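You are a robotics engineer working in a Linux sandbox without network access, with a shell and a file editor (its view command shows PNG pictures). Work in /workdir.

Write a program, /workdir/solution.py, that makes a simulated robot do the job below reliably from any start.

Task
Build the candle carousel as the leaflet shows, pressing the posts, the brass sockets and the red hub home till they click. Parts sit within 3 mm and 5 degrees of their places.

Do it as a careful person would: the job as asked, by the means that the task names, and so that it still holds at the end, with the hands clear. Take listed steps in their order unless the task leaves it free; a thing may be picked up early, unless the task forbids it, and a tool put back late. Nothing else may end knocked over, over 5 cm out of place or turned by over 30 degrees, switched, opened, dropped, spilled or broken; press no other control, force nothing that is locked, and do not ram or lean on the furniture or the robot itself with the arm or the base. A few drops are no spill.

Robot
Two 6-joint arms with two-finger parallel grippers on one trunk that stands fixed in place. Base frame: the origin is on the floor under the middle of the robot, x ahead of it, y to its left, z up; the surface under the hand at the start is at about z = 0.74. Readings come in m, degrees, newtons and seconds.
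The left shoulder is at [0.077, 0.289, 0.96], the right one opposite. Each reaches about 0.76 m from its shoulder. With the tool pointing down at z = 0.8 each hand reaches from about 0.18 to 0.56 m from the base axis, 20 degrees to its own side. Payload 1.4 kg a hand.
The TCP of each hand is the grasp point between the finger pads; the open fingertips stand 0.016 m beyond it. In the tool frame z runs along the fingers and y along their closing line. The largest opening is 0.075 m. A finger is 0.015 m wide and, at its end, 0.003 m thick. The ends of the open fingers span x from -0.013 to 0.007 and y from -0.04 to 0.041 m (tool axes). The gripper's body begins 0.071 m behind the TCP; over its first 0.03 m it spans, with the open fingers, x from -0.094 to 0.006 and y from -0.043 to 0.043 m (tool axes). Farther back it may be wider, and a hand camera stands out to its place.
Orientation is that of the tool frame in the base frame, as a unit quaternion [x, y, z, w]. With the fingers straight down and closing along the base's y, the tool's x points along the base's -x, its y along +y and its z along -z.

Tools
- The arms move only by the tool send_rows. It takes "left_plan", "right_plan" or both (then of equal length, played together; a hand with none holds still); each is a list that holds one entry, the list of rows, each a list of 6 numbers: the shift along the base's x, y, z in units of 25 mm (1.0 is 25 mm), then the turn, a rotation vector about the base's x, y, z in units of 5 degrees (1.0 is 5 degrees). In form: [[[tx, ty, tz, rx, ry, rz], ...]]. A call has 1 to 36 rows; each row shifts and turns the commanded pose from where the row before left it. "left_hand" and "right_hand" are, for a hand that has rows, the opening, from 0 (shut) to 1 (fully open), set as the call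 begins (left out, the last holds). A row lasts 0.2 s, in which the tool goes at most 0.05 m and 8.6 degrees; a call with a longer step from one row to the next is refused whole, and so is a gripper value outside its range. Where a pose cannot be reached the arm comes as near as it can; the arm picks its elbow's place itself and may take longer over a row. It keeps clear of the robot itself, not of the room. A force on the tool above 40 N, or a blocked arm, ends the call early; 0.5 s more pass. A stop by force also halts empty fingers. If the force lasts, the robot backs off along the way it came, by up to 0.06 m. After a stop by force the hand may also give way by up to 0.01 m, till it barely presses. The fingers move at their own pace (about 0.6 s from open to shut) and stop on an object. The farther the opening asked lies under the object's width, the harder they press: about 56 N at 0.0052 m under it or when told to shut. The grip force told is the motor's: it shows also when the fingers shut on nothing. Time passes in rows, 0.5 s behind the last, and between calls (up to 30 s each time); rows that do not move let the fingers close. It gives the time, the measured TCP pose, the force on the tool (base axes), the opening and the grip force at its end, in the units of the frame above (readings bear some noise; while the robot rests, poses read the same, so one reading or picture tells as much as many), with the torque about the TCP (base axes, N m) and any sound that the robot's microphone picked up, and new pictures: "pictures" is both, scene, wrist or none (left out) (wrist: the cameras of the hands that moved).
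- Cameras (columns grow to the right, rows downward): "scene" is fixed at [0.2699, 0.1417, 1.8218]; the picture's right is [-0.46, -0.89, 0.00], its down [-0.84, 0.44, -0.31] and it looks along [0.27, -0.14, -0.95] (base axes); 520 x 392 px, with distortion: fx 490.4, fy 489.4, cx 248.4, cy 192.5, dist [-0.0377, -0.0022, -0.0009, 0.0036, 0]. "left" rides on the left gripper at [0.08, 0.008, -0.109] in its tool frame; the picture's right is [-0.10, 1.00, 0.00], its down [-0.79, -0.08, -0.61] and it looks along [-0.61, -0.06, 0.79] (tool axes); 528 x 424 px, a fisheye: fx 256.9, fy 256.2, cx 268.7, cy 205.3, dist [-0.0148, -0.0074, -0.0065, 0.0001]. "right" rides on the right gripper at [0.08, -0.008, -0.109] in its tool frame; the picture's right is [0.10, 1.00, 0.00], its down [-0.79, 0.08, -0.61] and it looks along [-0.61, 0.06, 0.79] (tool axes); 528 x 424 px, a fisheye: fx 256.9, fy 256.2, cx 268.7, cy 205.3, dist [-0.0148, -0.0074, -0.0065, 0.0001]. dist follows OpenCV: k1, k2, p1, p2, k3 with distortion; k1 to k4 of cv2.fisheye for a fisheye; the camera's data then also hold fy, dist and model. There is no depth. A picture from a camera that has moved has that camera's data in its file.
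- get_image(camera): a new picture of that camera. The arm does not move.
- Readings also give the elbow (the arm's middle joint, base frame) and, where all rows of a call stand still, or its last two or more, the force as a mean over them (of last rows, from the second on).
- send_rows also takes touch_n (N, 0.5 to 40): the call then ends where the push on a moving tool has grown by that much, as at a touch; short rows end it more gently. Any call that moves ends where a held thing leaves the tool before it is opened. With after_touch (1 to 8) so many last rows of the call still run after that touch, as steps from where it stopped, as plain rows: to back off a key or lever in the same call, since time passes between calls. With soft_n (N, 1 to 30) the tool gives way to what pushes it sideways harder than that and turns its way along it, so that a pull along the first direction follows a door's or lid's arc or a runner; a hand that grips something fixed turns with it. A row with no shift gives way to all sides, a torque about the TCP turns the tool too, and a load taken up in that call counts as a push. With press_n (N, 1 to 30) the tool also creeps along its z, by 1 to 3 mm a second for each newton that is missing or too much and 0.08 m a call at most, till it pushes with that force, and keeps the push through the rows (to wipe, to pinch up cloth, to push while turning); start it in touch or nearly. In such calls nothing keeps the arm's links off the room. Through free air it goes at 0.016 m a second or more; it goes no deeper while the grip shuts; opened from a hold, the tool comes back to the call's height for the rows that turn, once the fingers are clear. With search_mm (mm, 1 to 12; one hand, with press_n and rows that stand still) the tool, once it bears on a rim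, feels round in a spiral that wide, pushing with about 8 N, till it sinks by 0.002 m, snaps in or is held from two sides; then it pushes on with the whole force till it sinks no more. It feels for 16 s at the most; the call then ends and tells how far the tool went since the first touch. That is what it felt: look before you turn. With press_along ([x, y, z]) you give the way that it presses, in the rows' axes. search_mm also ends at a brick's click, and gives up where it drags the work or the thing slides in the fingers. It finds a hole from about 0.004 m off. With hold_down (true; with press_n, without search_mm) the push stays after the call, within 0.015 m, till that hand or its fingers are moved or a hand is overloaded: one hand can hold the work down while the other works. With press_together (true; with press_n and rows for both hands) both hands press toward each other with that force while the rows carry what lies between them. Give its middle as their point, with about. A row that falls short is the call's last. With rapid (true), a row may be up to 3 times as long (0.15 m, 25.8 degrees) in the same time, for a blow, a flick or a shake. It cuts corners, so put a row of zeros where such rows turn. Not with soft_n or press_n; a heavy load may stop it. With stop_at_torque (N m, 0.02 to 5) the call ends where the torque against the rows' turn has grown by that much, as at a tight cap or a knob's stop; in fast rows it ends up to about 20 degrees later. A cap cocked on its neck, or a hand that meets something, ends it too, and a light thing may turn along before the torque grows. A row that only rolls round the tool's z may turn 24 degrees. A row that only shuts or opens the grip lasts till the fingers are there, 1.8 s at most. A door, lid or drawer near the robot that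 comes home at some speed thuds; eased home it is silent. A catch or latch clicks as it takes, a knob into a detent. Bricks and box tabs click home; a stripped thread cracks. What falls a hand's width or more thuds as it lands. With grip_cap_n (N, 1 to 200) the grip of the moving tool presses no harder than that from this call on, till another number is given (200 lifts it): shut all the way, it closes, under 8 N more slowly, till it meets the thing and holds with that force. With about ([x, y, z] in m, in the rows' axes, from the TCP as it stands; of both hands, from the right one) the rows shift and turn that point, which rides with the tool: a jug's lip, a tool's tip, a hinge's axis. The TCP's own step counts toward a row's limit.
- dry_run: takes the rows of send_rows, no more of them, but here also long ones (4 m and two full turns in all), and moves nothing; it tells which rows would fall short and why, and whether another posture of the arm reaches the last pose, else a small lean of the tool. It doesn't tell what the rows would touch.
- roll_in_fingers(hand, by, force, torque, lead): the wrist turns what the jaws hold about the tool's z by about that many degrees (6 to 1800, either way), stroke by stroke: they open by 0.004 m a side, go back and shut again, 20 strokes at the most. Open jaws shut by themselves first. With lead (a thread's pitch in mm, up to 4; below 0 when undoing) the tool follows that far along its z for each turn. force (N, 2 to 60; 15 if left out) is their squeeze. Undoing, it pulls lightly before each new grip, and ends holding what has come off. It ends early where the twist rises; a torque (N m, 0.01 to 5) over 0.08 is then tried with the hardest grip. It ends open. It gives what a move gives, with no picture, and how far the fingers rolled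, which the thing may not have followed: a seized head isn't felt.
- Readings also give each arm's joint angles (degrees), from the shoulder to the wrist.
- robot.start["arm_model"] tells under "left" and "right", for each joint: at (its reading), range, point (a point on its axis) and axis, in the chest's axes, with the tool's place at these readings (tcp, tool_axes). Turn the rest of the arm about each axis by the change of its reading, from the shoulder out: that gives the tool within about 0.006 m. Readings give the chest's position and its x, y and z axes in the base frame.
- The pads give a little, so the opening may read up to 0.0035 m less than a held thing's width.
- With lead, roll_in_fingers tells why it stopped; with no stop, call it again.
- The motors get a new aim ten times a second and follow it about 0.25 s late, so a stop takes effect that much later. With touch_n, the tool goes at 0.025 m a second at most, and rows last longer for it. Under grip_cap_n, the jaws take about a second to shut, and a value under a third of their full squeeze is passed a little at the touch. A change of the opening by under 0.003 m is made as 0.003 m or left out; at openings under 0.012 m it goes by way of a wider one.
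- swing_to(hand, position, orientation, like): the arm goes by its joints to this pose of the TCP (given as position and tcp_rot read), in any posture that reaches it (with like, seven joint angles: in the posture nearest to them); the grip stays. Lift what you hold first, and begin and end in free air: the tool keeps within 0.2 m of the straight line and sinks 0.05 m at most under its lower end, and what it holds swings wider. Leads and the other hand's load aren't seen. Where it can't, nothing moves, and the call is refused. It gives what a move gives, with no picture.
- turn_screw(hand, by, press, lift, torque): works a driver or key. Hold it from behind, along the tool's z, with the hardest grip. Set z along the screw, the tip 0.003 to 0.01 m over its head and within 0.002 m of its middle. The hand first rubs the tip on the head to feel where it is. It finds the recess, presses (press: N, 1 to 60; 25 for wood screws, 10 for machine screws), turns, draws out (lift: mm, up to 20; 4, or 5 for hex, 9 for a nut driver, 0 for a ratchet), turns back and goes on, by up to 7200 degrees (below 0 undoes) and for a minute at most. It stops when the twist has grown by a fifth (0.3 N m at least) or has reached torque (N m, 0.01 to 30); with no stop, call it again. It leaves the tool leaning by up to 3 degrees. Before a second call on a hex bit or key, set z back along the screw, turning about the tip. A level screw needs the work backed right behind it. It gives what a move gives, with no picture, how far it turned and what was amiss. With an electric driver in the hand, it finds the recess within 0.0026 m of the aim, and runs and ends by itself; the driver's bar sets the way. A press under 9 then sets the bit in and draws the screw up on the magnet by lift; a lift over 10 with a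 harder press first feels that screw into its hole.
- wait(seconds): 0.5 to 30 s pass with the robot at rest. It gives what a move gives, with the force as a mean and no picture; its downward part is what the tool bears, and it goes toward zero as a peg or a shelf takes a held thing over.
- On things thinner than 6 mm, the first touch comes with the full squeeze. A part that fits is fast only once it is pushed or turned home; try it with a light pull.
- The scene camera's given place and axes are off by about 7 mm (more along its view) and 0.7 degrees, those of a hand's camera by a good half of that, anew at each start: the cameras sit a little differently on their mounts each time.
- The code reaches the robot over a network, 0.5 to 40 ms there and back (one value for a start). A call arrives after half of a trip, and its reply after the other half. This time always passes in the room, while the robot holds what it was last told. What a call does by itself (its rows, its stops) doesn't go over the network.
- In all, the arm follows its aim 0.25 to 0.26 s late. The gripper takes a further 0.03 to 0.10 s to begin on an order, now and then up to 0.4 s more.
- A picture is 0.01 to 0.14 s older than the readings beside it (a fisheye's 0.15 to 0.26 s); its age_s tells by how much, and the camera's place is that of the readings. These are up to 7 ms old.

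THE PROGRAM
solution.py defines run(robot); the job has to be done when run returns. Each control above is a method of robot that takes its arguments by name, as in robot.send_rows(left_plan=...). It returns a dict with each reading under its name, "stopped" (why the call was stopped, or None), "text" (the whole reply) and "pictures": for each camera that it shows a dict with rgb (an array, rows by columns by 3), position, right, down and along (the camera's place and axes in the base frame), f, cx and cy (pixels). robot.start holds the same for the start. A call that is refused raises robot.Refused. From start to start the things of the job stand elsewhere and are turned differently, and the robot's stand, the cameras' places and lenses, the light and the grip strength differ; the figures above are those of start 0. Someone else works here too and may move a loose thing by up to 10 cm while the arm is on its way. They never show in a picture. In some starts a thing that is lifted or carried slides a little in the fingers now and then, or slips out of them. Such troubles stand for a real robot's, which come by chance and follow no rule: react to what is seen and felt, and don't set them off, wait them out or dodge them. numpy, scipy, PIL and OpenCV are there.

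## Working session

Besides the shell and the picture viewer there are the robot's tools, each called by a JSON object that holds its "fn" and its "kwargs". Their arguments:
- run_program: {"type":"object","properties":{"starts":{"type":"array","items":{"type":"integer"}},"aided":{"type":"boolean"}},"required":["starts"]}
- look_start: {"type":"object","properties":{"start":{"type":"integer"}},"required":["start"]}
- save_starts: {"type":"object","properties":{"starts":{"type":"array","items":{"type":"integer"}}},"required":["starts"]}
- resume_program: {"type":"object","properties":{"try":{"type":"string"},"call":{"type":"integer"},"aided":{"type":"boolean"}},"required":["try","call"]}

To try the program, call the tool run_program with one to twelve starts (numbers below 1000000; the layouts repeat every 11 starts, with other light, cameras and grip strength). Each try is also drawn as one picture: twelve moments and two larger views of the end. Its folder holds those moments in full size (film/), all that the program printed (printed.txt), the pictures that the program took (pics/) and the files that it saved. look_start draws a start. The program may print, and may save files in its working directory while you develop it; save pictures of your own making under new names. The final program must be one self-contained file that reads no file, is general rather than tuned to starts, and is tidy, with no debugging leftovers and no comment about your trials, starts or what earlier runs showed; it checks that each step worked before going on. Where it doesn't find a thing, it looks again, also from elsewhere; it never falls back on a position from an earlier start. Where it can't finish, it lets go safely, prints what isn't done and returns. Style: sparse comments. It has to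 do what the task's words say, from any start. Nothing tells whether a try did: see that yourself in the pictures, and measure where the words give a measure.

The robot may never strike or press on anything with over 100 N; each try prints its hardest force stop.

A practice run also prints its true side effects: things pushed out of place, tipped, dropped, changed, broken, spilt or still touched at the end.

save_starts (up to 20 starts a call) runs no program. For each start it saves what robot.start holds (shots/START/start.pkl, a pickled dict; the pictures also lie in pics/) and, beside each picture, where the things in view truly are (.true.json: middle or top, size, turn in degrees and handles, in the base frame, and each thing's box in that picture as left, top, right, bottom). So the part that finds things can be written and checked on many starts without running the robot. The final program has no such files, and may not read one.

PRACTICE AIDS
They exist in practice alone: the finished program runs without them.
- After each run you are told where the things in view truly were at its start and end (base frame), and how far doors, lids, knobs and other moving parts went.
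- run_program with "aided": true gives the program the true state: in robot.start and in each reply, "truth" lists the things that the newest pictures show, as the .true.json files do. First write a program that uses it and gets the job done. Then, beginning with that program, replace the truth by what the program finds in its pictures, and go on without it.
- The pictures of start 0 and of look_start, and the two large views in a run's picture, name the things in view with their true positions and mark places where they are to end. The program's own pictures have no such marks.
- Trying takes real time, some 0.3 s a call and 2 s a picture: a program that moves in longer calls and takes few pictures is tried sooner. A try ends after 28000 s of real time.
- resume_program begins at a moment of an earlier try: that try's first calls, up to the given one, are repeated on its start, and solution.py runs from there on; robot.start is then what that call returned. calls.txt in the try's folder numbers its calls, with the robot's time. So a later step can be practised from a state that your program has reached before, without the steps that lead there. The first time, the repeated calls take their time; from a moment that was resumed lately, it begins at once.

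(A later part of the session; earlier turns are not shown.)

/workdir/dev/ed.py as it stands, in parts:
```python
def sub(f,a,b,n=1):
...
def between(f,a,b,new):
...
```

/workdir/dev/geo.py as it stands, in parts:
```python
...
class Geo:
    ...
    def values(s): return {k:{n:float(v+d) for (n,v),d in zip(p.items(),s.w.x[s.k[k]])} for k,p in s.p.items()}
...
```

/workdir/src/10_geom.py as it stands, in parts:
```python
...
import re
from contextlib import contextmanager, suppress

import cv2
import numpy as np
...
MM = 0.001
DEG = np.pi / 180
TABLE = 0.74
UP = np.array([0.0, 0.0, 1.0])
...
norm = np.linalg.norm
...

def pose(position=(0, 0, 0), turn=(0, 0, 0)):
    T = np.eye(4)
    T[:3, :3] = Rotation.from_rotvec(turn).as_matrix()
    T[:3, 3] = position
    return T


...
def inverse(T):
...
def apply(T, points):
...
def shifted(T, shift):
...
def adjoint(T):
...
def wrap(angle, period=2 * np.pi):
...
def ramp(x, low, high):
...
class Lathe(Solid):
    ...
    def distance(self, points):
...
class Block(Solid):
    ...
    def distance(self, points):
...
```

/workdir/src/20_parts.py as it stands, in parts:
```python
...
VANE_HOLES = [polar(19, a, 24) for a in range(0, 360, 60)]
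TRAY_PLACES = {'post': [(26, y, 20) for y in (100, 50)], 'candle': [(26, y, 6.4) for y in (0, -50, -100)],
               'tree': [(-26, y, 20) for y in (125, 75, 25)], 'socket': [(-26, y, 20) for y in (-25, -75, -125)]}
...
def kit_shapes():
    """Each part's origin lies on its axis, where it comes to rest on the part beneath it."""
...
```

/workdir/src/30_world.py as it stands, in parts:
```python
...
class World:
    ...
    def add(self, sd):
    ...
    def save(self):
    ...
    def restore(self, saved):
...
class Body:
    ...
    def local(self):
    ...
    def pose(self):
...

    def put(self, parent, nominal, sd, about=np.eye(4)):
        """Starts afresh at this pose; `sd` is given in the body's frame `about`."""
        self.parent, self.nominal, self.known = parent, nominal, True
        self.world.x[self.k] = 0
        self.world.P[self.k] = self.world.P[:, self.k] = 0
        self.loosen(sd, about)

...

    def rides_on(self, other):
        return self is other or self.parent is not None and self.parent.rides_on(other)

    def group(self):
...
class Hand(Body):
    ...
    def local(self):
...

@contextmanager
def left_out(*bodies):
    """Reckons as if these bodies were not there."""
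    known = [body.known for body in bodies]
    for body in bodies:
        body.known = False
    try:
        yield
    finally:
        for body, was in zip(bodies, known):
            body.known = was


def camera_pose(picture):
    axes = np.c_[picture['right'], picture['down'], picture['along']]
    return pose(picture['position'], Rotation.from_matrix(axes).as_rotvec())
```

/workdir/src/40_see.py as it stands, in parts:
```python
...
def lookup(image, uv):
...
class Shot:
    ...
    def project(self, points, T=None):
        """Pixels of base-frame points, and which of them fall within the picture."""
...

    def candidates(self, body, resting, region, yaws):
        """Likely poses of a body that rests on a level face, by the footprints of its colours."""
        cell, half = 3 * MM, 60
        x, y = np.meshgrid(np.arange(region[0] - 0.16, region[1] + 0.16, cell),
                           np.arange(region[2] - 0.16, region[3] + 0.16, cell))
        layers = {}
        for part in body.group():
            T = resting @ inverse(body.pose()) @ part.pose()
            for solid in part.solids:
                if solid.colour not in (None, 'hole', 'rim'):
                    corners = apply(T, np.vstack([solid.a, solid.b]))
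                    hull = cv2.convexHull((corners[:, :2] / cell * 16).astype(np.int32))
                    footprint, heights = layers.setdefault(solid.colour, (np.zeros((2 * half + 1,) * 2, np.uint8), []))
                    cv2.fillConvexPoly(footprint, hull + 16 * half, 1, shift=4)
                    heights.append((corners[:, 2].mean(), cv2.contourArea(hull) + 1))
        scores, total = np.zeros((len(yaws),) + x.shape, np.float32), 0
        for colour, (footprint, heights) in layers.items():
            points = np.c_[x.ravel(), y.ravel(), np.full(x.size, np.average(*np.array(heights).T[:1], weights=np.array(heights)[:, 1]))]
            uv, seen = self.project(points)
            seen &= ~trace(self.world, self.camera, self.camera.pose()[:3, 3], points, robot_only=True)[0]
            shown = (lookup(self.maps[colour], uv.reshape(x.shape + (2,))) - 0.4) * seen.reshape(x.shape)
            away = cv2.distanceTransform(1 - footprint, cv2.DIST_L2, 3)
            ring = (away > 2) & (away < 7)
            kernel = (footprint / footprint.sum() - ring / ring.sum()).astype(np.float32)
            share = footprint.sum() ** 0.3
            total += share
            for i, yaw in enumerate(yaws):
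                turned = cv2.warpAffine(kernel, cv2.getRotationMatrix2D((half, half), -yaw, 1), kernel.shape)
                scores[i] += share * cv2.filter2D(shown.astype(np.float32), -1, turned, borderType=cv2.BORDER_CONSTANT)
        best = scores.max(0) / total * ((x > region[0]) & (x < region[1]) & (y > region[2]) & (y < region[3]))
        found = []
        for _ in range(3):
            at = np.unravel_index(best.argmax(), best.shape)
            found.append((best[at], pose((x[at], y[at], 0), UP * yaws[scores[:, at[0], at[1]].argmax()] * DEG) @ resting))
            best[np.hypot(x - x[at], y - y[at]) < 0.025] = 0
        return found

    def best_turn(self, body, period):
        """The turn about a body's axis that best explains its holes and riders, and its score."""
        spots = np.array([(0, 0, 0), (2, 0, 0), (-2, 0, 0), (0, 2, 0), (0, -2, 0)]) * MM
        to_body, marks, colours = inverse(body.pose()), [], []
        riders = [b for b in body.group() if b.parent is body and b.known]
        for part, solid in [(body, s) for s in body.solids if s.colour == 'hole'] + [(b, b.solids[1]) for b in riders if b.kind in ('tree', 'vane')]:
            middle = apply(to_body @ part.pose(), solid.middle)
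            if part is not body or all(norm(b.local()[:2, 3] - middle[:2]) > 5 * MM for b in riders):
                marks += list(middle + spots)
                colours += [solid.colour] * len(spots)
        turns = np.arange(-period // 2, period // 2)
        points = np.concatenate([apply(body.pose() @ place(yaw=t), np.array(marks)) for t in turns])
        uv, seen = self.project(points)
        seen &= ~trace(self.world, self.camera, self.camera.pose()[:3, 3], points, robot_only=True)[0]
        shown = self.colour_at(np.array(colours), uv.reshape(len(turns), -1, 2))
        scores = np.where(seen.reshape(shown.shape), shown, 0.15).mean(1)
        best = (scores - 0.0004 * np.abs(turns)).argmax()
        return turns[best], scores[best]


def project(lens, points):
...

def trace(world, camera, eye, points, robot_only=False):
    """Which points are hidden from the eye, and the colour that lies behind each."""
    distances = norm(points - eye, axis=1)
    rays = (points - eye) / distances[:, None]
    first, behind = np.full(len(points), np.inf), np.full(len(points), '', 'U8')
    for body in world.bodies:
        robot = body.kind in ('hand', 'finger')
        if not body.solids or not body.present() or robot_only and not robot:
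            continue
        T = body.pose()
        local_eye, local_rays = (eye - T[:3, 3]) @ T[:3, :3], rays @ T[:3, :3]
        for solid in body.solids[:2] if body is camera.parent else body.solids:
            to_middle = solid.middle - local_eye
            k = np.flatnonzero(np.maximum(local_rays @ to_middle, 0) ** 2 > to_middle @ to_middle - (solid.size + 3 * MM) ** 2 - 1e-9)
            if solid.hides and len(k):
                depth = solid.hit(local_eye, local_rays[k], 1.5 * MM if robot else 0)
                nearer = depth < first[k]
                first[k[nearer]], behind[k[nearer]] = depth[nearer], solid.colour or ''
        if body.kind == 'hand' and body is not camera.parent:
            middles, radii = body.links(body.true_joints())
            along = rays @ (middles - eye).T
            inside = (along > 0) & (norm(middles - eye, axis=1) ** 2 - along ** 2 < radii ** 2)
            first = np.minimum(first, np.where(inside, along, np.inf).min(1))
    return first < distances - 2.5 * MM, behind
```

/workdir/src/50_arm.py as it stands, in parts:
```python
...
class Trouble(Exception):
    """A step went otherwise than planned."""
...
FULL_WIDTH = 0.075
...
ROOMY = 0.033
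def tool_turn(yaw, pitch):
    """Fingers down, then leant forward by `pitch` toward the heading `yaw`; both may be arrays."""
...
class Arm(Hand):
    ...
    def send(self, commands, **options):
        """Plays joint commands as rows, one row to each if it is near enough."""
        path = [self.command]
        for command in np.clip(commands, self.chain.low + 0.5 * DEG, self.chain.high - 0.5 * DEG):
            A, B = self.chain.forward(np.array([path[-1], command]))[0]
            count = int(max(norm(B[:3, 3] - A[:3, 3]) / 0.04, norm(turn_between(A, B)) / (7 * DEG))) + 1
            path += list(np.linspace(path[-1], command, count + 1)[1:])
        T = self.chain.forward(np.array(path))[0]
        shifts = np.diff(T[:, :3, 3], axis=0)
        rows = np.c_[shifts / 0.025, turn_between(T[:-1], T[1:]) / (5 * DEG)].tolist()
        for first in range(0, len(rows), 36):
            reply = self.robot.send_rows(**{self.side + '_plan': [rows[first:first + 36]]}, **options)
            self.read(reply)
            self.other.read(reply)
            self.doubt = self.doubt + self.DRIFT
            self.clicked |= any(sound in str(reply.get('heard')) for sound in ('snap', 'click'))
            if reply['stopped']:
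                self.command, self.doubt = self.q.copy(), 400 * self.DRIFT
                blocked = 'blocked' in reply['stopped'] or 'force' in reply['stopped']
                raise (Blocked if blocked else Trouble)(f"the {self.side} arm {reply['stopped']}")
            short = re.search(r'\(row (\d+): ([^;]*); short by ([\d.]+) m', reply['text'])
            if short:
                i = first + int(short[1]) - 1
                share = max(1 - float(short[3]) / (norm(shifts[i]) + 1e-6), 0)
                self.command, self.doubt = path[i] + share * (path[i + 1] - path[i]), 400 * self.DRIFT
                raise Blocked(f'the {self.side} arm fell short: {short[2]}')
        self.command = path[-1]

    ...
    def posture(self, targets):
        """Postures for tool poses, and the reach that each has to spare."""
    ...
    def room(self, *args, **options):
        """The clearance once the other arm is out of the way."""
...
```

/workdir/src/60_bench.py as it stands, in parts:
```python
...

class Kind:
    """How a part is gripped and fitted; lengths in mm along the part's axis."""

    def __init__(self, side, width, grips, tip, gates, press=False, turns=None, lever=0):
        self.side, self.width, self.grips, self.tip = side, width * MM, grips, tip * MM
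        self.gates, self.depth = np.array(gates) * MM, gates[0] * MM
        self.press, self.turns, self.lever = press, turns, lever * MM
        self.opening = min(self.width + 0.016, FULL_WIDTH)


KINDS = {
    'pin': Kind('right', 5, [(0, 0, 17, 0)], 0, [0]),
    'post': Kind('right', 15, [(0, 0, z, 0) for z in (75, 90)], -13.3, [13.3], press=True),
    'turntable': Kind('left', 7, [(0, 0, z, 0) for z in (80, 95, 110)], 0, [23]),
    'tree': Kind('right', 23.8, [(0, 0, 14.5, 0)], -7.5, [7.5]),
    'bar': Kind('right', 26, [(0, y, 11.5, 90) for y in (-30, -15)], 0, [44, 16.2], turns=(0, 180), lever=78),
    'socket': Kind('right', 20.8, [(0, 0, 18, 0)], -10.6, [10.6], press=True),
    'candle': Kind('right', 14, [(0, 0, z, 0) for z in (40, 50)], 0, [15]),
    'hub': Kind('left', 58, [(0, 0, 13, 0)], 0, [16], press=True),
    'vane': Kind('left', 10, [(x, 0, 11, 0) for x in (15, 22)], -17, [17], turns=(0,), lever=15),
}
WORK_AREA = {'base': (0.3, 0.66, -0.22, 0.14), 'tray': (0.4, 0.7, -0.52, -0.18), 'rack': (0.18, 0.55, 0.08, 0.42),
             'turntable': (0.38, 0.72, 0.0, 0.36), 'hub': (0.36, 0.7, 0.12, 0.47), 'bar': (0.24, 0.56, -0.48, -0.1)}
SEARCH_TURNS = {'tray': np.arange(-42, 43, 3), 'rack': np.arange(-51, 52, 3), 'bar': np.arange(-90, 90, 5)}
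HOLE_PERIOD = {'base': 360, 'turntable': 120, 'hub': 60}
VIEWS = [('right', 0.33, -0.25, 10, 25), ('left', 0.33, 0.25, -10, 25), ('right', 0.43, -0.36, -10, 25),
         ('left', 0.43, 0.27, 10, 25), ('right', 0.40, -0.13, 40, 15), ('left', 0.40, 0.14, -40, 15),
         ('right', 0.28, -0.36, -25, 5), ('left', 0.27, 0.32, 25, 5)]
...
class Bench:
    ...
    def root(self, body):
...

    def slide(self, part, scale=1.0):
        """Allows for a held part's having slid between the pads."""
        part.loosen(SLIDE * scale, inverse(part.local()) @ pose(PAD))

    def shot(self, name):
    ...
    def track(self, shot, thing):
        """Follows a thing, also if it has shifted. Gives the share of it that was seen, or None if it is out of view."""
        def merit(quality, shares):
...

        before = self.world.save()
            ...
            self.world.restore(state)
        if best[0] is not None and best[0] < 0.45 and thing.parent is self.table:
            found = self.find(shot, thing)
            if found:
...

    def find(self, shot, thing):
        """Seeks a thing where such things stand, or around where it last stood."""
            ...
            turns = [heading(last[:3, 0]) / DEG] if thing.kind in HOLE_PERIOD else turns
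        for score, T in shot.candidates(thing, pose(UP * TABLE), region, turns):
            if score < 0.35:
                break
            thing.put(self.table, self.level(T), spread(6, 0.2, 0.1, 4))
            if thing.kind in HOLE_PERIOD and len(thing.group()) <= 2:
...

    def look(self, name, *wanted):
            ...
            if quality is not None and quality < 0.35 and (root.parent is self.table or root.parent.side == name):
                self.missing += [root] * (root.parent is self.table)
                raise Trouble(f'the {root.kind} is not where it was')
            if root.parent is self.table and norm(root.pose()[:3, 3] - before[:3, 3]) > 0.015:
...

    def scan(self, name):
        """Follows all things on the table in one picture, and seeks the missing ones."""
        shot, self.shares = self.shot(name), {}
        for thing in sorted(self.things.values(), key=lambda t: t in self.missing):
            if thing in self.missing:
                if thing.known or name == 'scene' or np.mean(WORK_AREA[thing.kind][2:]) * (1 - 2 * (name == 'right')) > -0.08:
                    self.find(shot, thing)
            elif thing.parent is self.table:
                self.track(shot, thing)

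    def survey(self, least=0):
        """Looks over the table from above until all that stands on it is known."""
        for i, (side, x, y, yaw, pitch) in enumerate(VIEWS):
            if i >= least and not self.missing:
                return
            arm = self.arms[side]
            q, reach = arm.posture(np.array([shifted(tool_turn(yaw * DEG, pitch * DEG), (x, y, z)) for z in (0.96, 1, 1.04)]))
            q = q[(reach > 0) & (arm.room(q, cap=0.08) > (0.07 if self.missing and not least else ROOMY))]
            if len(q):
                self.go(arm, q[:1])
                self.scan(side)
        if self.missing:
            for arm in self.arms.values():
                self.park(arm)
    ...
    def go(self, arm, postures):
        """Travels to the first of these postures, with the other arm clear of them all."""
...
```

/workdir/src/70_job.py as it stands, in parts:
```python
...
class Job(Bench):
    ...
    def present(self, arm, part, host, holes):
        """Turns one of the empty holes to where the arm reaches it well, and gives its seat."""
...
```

```bash
cd /workdir/dev && export OMP_NUM_THREADS=1; cat > t32.py <<'EOF'
from lib import *
for kind,solids in kit_shapes().items():
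    if kind not in KINDS or kind=='pin': continue
    solids=[s for s in solids if s.hides]
    hulls=[np.vstack([s.a,s.b]) for s in solids]
    vol=[ConvexHull(h).volume for h in hulls]
    com=np.average([h.mean(0) for h in hulls],0,vol)
    pl=ConvexHull(np.vstack(hulls)-com).equations
    n,d=pl[:,:3],-pl[:,3]
    st=(d[:,None]*(n@n.T)-d<1e-7).all(1)
    seen=set()
    print(kind,com*1e3)
    for nn,dd in zip(n[st],d[st]):
        key=tuple(np.round(nn if KINDS[kind].turns else nn[2:],1))
        if key in seen: continue
        seen.add(key); print('   down',nn,'h %.1f'%(dd*1e3), 'roll %.0f tilt %.0f'%(np.degrees(np.arctan2(nn[1],-nn[2])),np.degrees(np.arcsin(nn[0]))) if kind=='vane' else '')
EOF
python3 t32.py
```

```text
post [-0.  -0.  56.2]
   down [ 0.79 -0.61  0.01] h 9.0 
   down [ 0. -0. -1.] h 69.5 
   down [ 0. -0.  1.] h 90.8 
turntable [-0.   -0.   14.51]
   down [-0.51 -0.81  0.3 ] h 48.4 
   down [-0. -0.  1.] h 155.1 
   down [ 0.  0. -1.] h 14.5 
tree [-0.   -0.   26.31]
   down [-0.98  0.13  0.16] h 9.6 
   down [-0.  0. -1.] h 33.8 
   down [ 0. -0.  1.] h 28.2 
bar [0. 0. 6.]
   down [-1.  0.  0.] h 13.0 
   down [ 1. -0.  0.] h 13.0 
   down [-0. -1. -0.] h 94.5 
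   down [-0.  1. -0.] h 94.5 
   down [-0. -0. -1.] h 6.0 
   down [0. 0. 1.] h 6.0 
socket [-0.   -0.    6.08]
   down [ 0.97 -0.13  0.2 ] h 12.6 
   down [ 0.56 -0.43 -0.71] h 13.8 
   down [-0.  0.  1.] h 13.2 
   down [-0.  0. -1.] h 16.7 
candle [-0.   -0.   44.97]
   down [-0.61 -0.79  0.  ] h 6.8 
   down [ 0.  0. -1.] h 45.0 
   down [ 0. -0.  1.] h 26.0 
hub [-0.  0. 12.]
   down [-0.99  0.15  0.  ] h 28.9 
   down [ 0. -0. -1.] h 12.0 
   down [-0.  0.  1.] h 12.0 
vane [45.95  0.    4.74]
   down [-0.14  0.99 -0.06] h 12.0 roll 87 tilt -8
   down [-0.   -0.79  0.62] h 8.4 roll -128 tilt -0
   down [ 0.11 -0.57  0.81] h 8.4 roll -145 tilt 6
   down [ 0.   -0.33  0.95] h 8.5 roll -161 tilt 0
   down [ 0.06 -0.71  0.7 ] h 8.4 roll -135 tilt 3
   down [ 0.18  0.63 -0.75] h 11.2 roll 40 tilt 11
   down [ 1. -0. -0.] h 55.5 roll -0 tilt 90
   down [-1. -0. -0.] h 50.2 roll -0 tilt -90
```

```bash
cd /workdir/dev && export OMP_NUM_THREADS=1; rm -rf /tmp/src_025; cp -r ../src /tmp/src_025; cat > /tmp/e4.py <<'EOF'
from ed import *
sub('g','from contextlib import contextmanager, suppress\n','from contextlib import contextmanager, suppress\nfrom itertools import product\n')
sub('g','''def pose(position=(0, 0, 0), turn=(0, 0, 0)):
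    T = np.eye(4)
    T[:3, :3] = Rotation.from_rotvec(turn).as_matrix()
    T[:3, 3] = position
    return T
''','''def pose(position=(0, 0, 0), turn=(0, 0, 0)):
    T = np.zeros(np.shape(turn)[:-1] + (4, 4))
    T[..., :3, :3] = Rotation.from_rotvec(turn).as_matrix()
    T[..., :3, 3], T[..., 3, 3] = position, 1
    return T
''')
sub('p',"[(26, y, 20) for y in (100, 50)]","[(26, y, 20) for y in (50, 100)]")
# world
between('w','    def put(self, parent','    def rides_on','''    def put(self, parent, nominal, sd, about=None):
        """Starts afresh at this pose."""
        self.parent, self.nominal, self.known = parent, nominal, True
        self.world.x[self.k] = 0
        self.world.P[self.k] = self.world.P[:, self.k] = 0
        self.loosen(sd, about)

    def loosen(self, sd, about=None):
        """Adds doubt, given in base axes or in the frame `about` on the body."""
        T = self.pose()
        A = adjoint(inverse(T) @ pose(T[:3, 3]) if about is None else about) * sd
        self.world.P[np.ix_(self.k, self.k)] += A @ A.T

    def corners(self):
        return np.vstack([np.vstack([s.a, s.b]) for s in self.solids])

''')
sub('w','''def camera_pose(picture):''','''@contextmanager
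def supposed(body, parent, nominal):
    """Reckons as if a body stood there."""
    saved = body.world.save()
    body.put(parent, nominal, np.zeros(6))
    try:
        yield
    finally:
        body.world.restore(saved)


def camera_pose(picture):''')
# seeing
between('s','    def candidates(self','    def best_turn','''    def candidates(self, body, resting, region, yaws):
        """Likely poses of a body that rests on a level face, by the footprints of its colours."""
        cell, half = 3 * MM, 60
        x, y = np.meshgrid(np.arange(region[0] - 0.16, region[1] + 0.16, cell),
                           np.arange(region[2] - 0.16, region[3] + 0.16, cell))
        layers = {}
        for part in body.group():
            T = resting @ inverse(body.pose()) @ part.pose()
            for solid in part.solids:
                if solid.colour not in (None, 'hole'):
                    corners = apply(T, np.vstack([solid.a, solid.b]))
                    hull = cv2.convexHull((corners[:, :2] / cell * 16).astype(np.int32))
                    colour = solid.colour.replace('rim', 'wood' if T[2, 2] < 0.9 else 'white')
                    footprint, heights = layers.setdefault(colour, (np.zeros((2 * half + 1,) * 2, np.uint8), []))
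                    cv2.fillConvexPoly(footprint, hull + 16 * half, 1, shift=4)
                    heights.append((corners[:, 2].mean(), cv2.contourArea(hull) + 1))
        scores, total = np.zeros((len(yaws),) + x.shape, np.float32), 0
        with left_out(body):
            floor = ground(self.world, np.c_[x.ravel(), y.ravel(), np.zeros(x.size)])
            for colour, (footprint, heights) in layers.items():
                heights, areas = np.transpose(heights)
                shown = self.evidence(colour, shifted_up(floor, heights @ areas / areas.sum()).reshape(x.shape + (3,)))
                away = cv2.distanceTransform(1 - footprint, cv2.DIST_L2, 3)
                ring = (away > 2) & (away < 7)
                kernel = (footprint / footprint.sum() - ring / ring.sum()).astype(np.float32)
                share = footprint.sum() ** 0.3
                total += share
                for i, yaw in enumerate(yaws):
                    turned = cv2.warpAffine(kernel, cv2.getRotationMatrix2D((half, half), -yaw, 1), kernel.shape)
                    scores[i] += share * cv2.filter2D(shown, -1, turned, borderType=cv2.BORDER_CONSTANT) 
        best = scores.max(0) * ((x > region[0]) & (x < region[1]) & (y > region[2]) & (y < region[3]))
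        found = []
        for _ in range(3):
            i, j = np.unravel_index(best.argmax(), best.shape)
            here = scores[:, max(i - 1, 0):i + 2, max(j - 1, 0):j + 2].max((1, 2)) / total * (best[i, j] > 0)
            while here.max() > max(0.7 * best[i, j] / total, 0.1):
                yaw = yaws[here.argmax()] * DEG
                found.append((here.max(), pose(floor[i * x.shape[1] + j], UP * yaw) @ resting))
                here[np.abs(wrap(np.array(yaws) * DEG - yaw)) < 40 * DEG] = 0
            best[np.hypot(x - x[i, j], y - y[i, j]) < 0.025] = 0
        return found

    def evidence(self, colour, grid):
        """How much the picture speaks for an unknown thing of this colour at each point of a grid."""
        uv, seen = self.project(grid)
        hidden, behind = (a.reshape(seen.shape) for a in
                          trace(self.world, self.camera, self.camera.pose()[:3, 3], grid.reshape(-1, 3)))
        tones = np.clip(lookup(self.tones, uv) + [0, 60, 60], 0, 255).astype(np.uint8)
        usual = cv2.medianBlur(tones, 21).astype(np.float32)
        odd = ramp(norm(tones - usual, axis=2) / (usual[..., 0] + 40), 0.04, 0.22)
        shown = lookup(self.maps[colour], uv)
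        alike = (behind == colour) | (behind == 'wood') & (colour == 'brass')
        return (np.where(alike, odd * (0.5 + 0.5 * shown) - 0.25, shown - 0.4) * (seen & ~hidden)).astype(np.float32)

'''.replace("shifted_up(floor, heights @ areas / areas.sum())","(floor + UP * (heights @ areas / areas.sum()))").replace("CONSTANT) \n","CONSTANT)\n"))
sub('s','''def trace(world, camera''','''def ground(world, points):
    """The points under these on the table top, or on the flat things that stand on it."""
    points = points * [1, 1, 0] + UP * TABLE
    for body in world.bodies:
        if body.kind in ('tray', 'rack', 'base', 'turntable') and body.present() and body.pose()[2, 2] > 0.99:
            T, solid = body.pose(), body.solids[body.kind == 'turntable']
            top = apply(T, UP * solid.high[2])[2]
            over = solid.distance(apply(inverse(T), points) * [1, 1, 0] + UP * solid.middle[2]) < 0
            points[over, 2] = np.maximum(points[over, 2], top)
    return points


def trace(world, camera''')
# arm
sub('a','''            reply = self.robot.send_rows(**{self.side + '_plan': [rows[first:first + 36]]}, **options)
''','''            try:
                reply = self.robot.send_rows(**{self.side + '_plan': [rows[first:first + 36]]}, **options)
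            except self.robot.Refused as refusal:
                self.command = path[first]
                raise Trouble(f'a move was refused: {refusal}') from refusal
''')
sub('a','''raise (Blocked if blocked else Trouble)(f"the {self.side} arm {reply['stopped']}")''','''raise (Blocked if blocked else Trouble)(reply['stopped'])''')
# bench
between('b','class Kind:','WORK_AREA =','''class Kind:
    """How a part is gripped and fitted, in mm.

    `grips` lie on its middle line, and the pads stay `back` from them. `gates` are the heights over its seat at which
    it enters a hole, `rests` the directions in its own frame that may point down when it lies loose."""

    def __init__(self, side, width, grips, tip, gates, rests=(), press=False, turns=None, lever=0, back=0):
        self.side, self.width, self.grips, self.tip = side, width * MM, grips, tip * MM
        self.gates, self.depth, self.rests = np.array(gates) * MM, gates[0] * MM, rests
        self.press, self.turns, self.lever, self.back = press, turns, lever * MM, back * MM
        self.opening = min(self.width + 0.016, FULL_WIDTH)


KINDS = {
    'pin': Kind('right', 5, [(0, 0, 17, 0)], 0, [0]),
    'post': Kind('right', 15, [(0, 0, z, 0) for z in (75, 90)], -13.3, [13.3], [(1, 0, 0)], press=True),
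    'turntable': Kind('left', 7, [(0, 0, z, 0) for z in (80, 95, 110)], 0, [23], [-UP, (1, 0, 0.31)]),
    'tree': Kind('right', 23.8, [(0, 0, 14.5, 0)], -7.5, [7.5], [(1, 0, 0.16)]),
    'bar': Kind('right', 26, [(0, y, 6, 90) for y in (-26, -11)], 0, [44, 16.2], [-UP, (1, 0, 0)],
                turns=(0, 180), lever=78, back=6.5),
    'socket': Kind('right', 20.8, [(0, 0, 18, 0)], -10.6, [10.6], [(1, 0, 0.2), (1, 0, -1), UP], press=True),
    'candle': Kind('right', 14, [(0, 0, z, 0) for z in (40, 50)], 0, [15], [(1, 0, 0), -UP]),
    'hub': Kind('left', 58, [(0, 0, 13, 0)], 0, [16], [-UP, UP, (1, 0, 0)], press=True),
    'vane': Kind('left', 10, [(x, 0, 6, 0) for x in (25, 19)], -17, [17],
                 [(0.18, 0.63, -0.75), (0.1, -0.62, 0.77), (-0.14, 0.99, -0.06)], turns=(0,), lever=15, back=6.5),
}
''')
sub('b','''        for score, T in shot.candidates(thing, pose(UP * TABLE), region, turns):
            if score < 0.35:
                break
''','''        for score, T in shot.candidates(thing, np.eye(4), region, turns):
            if score < 0.35:
                continue
''')
sub('b','''        if best[0] is not None and best[0] < 0.45 and thing.parent is self.table:''','''        if best[0] is not None and best[0] < 0.45 and self.stands(thing):''')
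sub('b','''    def slide(self, part''','''    def stands(self, body):
        """Whether this is one of the larger things, upright on the table."""
        return body.kind in WORK_AREA and body.parent is self.table and body.local()[2, 2] > 0.99 and body.local()[2, 3] < 0.006

    def lose(self, part):
        """Forgets a part, all but the place where it was last."""
        part.put(self.table, inverse(self.table.pose()) @ part.pose(), np.zeros(6))
        part.known = False

    def slide(self, part''')
sub('b','''                self.missing += [root] * (root.parent is self.table)
''','''                if self.stands(root):
                    self.missing.append(root)
                elif root.parent is self.table:
                    self.lose(root)
''')
between('b','    def scan(self','    def survey','''    def scan(self, name):
        """Follows all things on the table in one picture, and seeks the missing ones."""
        shot, self.shares = self.shot(name), {}
        for thing in sorted(self.things.values(), key=lambda t: t in self.missing):
            if thing in self.missing:
                if thing.known or name == 'scene' or np.mean(WORK_AREA[thing.kind][2:]) * (1 - 2 * (name == 'right')) > -0.08:
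                    self.find(shot, thing)
            elif thing.known and thing.parent is self.table:
                self.track(shot, thing)
        return shot

    def view(self, arm, tools, gap=ROOMY):
        """Takes the hand to the first of these poses that has room, if there is one."""
        q, reach = arm.posture(np.array(tools))
        q = q[(reach > 0) & (arm.room(q, cap=0.08) > gap)]
        if len(q):
            self.go(arm, q[:1])
        return len(q) > 0

''')
between('b','''            arm = self.arms[side]
            q, reach''','''        if self.missing:
            for arm''','''            tools = [shifted(tool_turn(yaw * DEG, pitch * DEG), (x, y, z)) for z in (0.96, 1, 1.04)]
            if self.view(self.arms[side], tools, 0.07 if self.missing and not least else ROOMY):
                self.scan(side)
''')
EOF
PYTHONPATH=. python3 /tmp/e4.py
```

```text
(no output)
```

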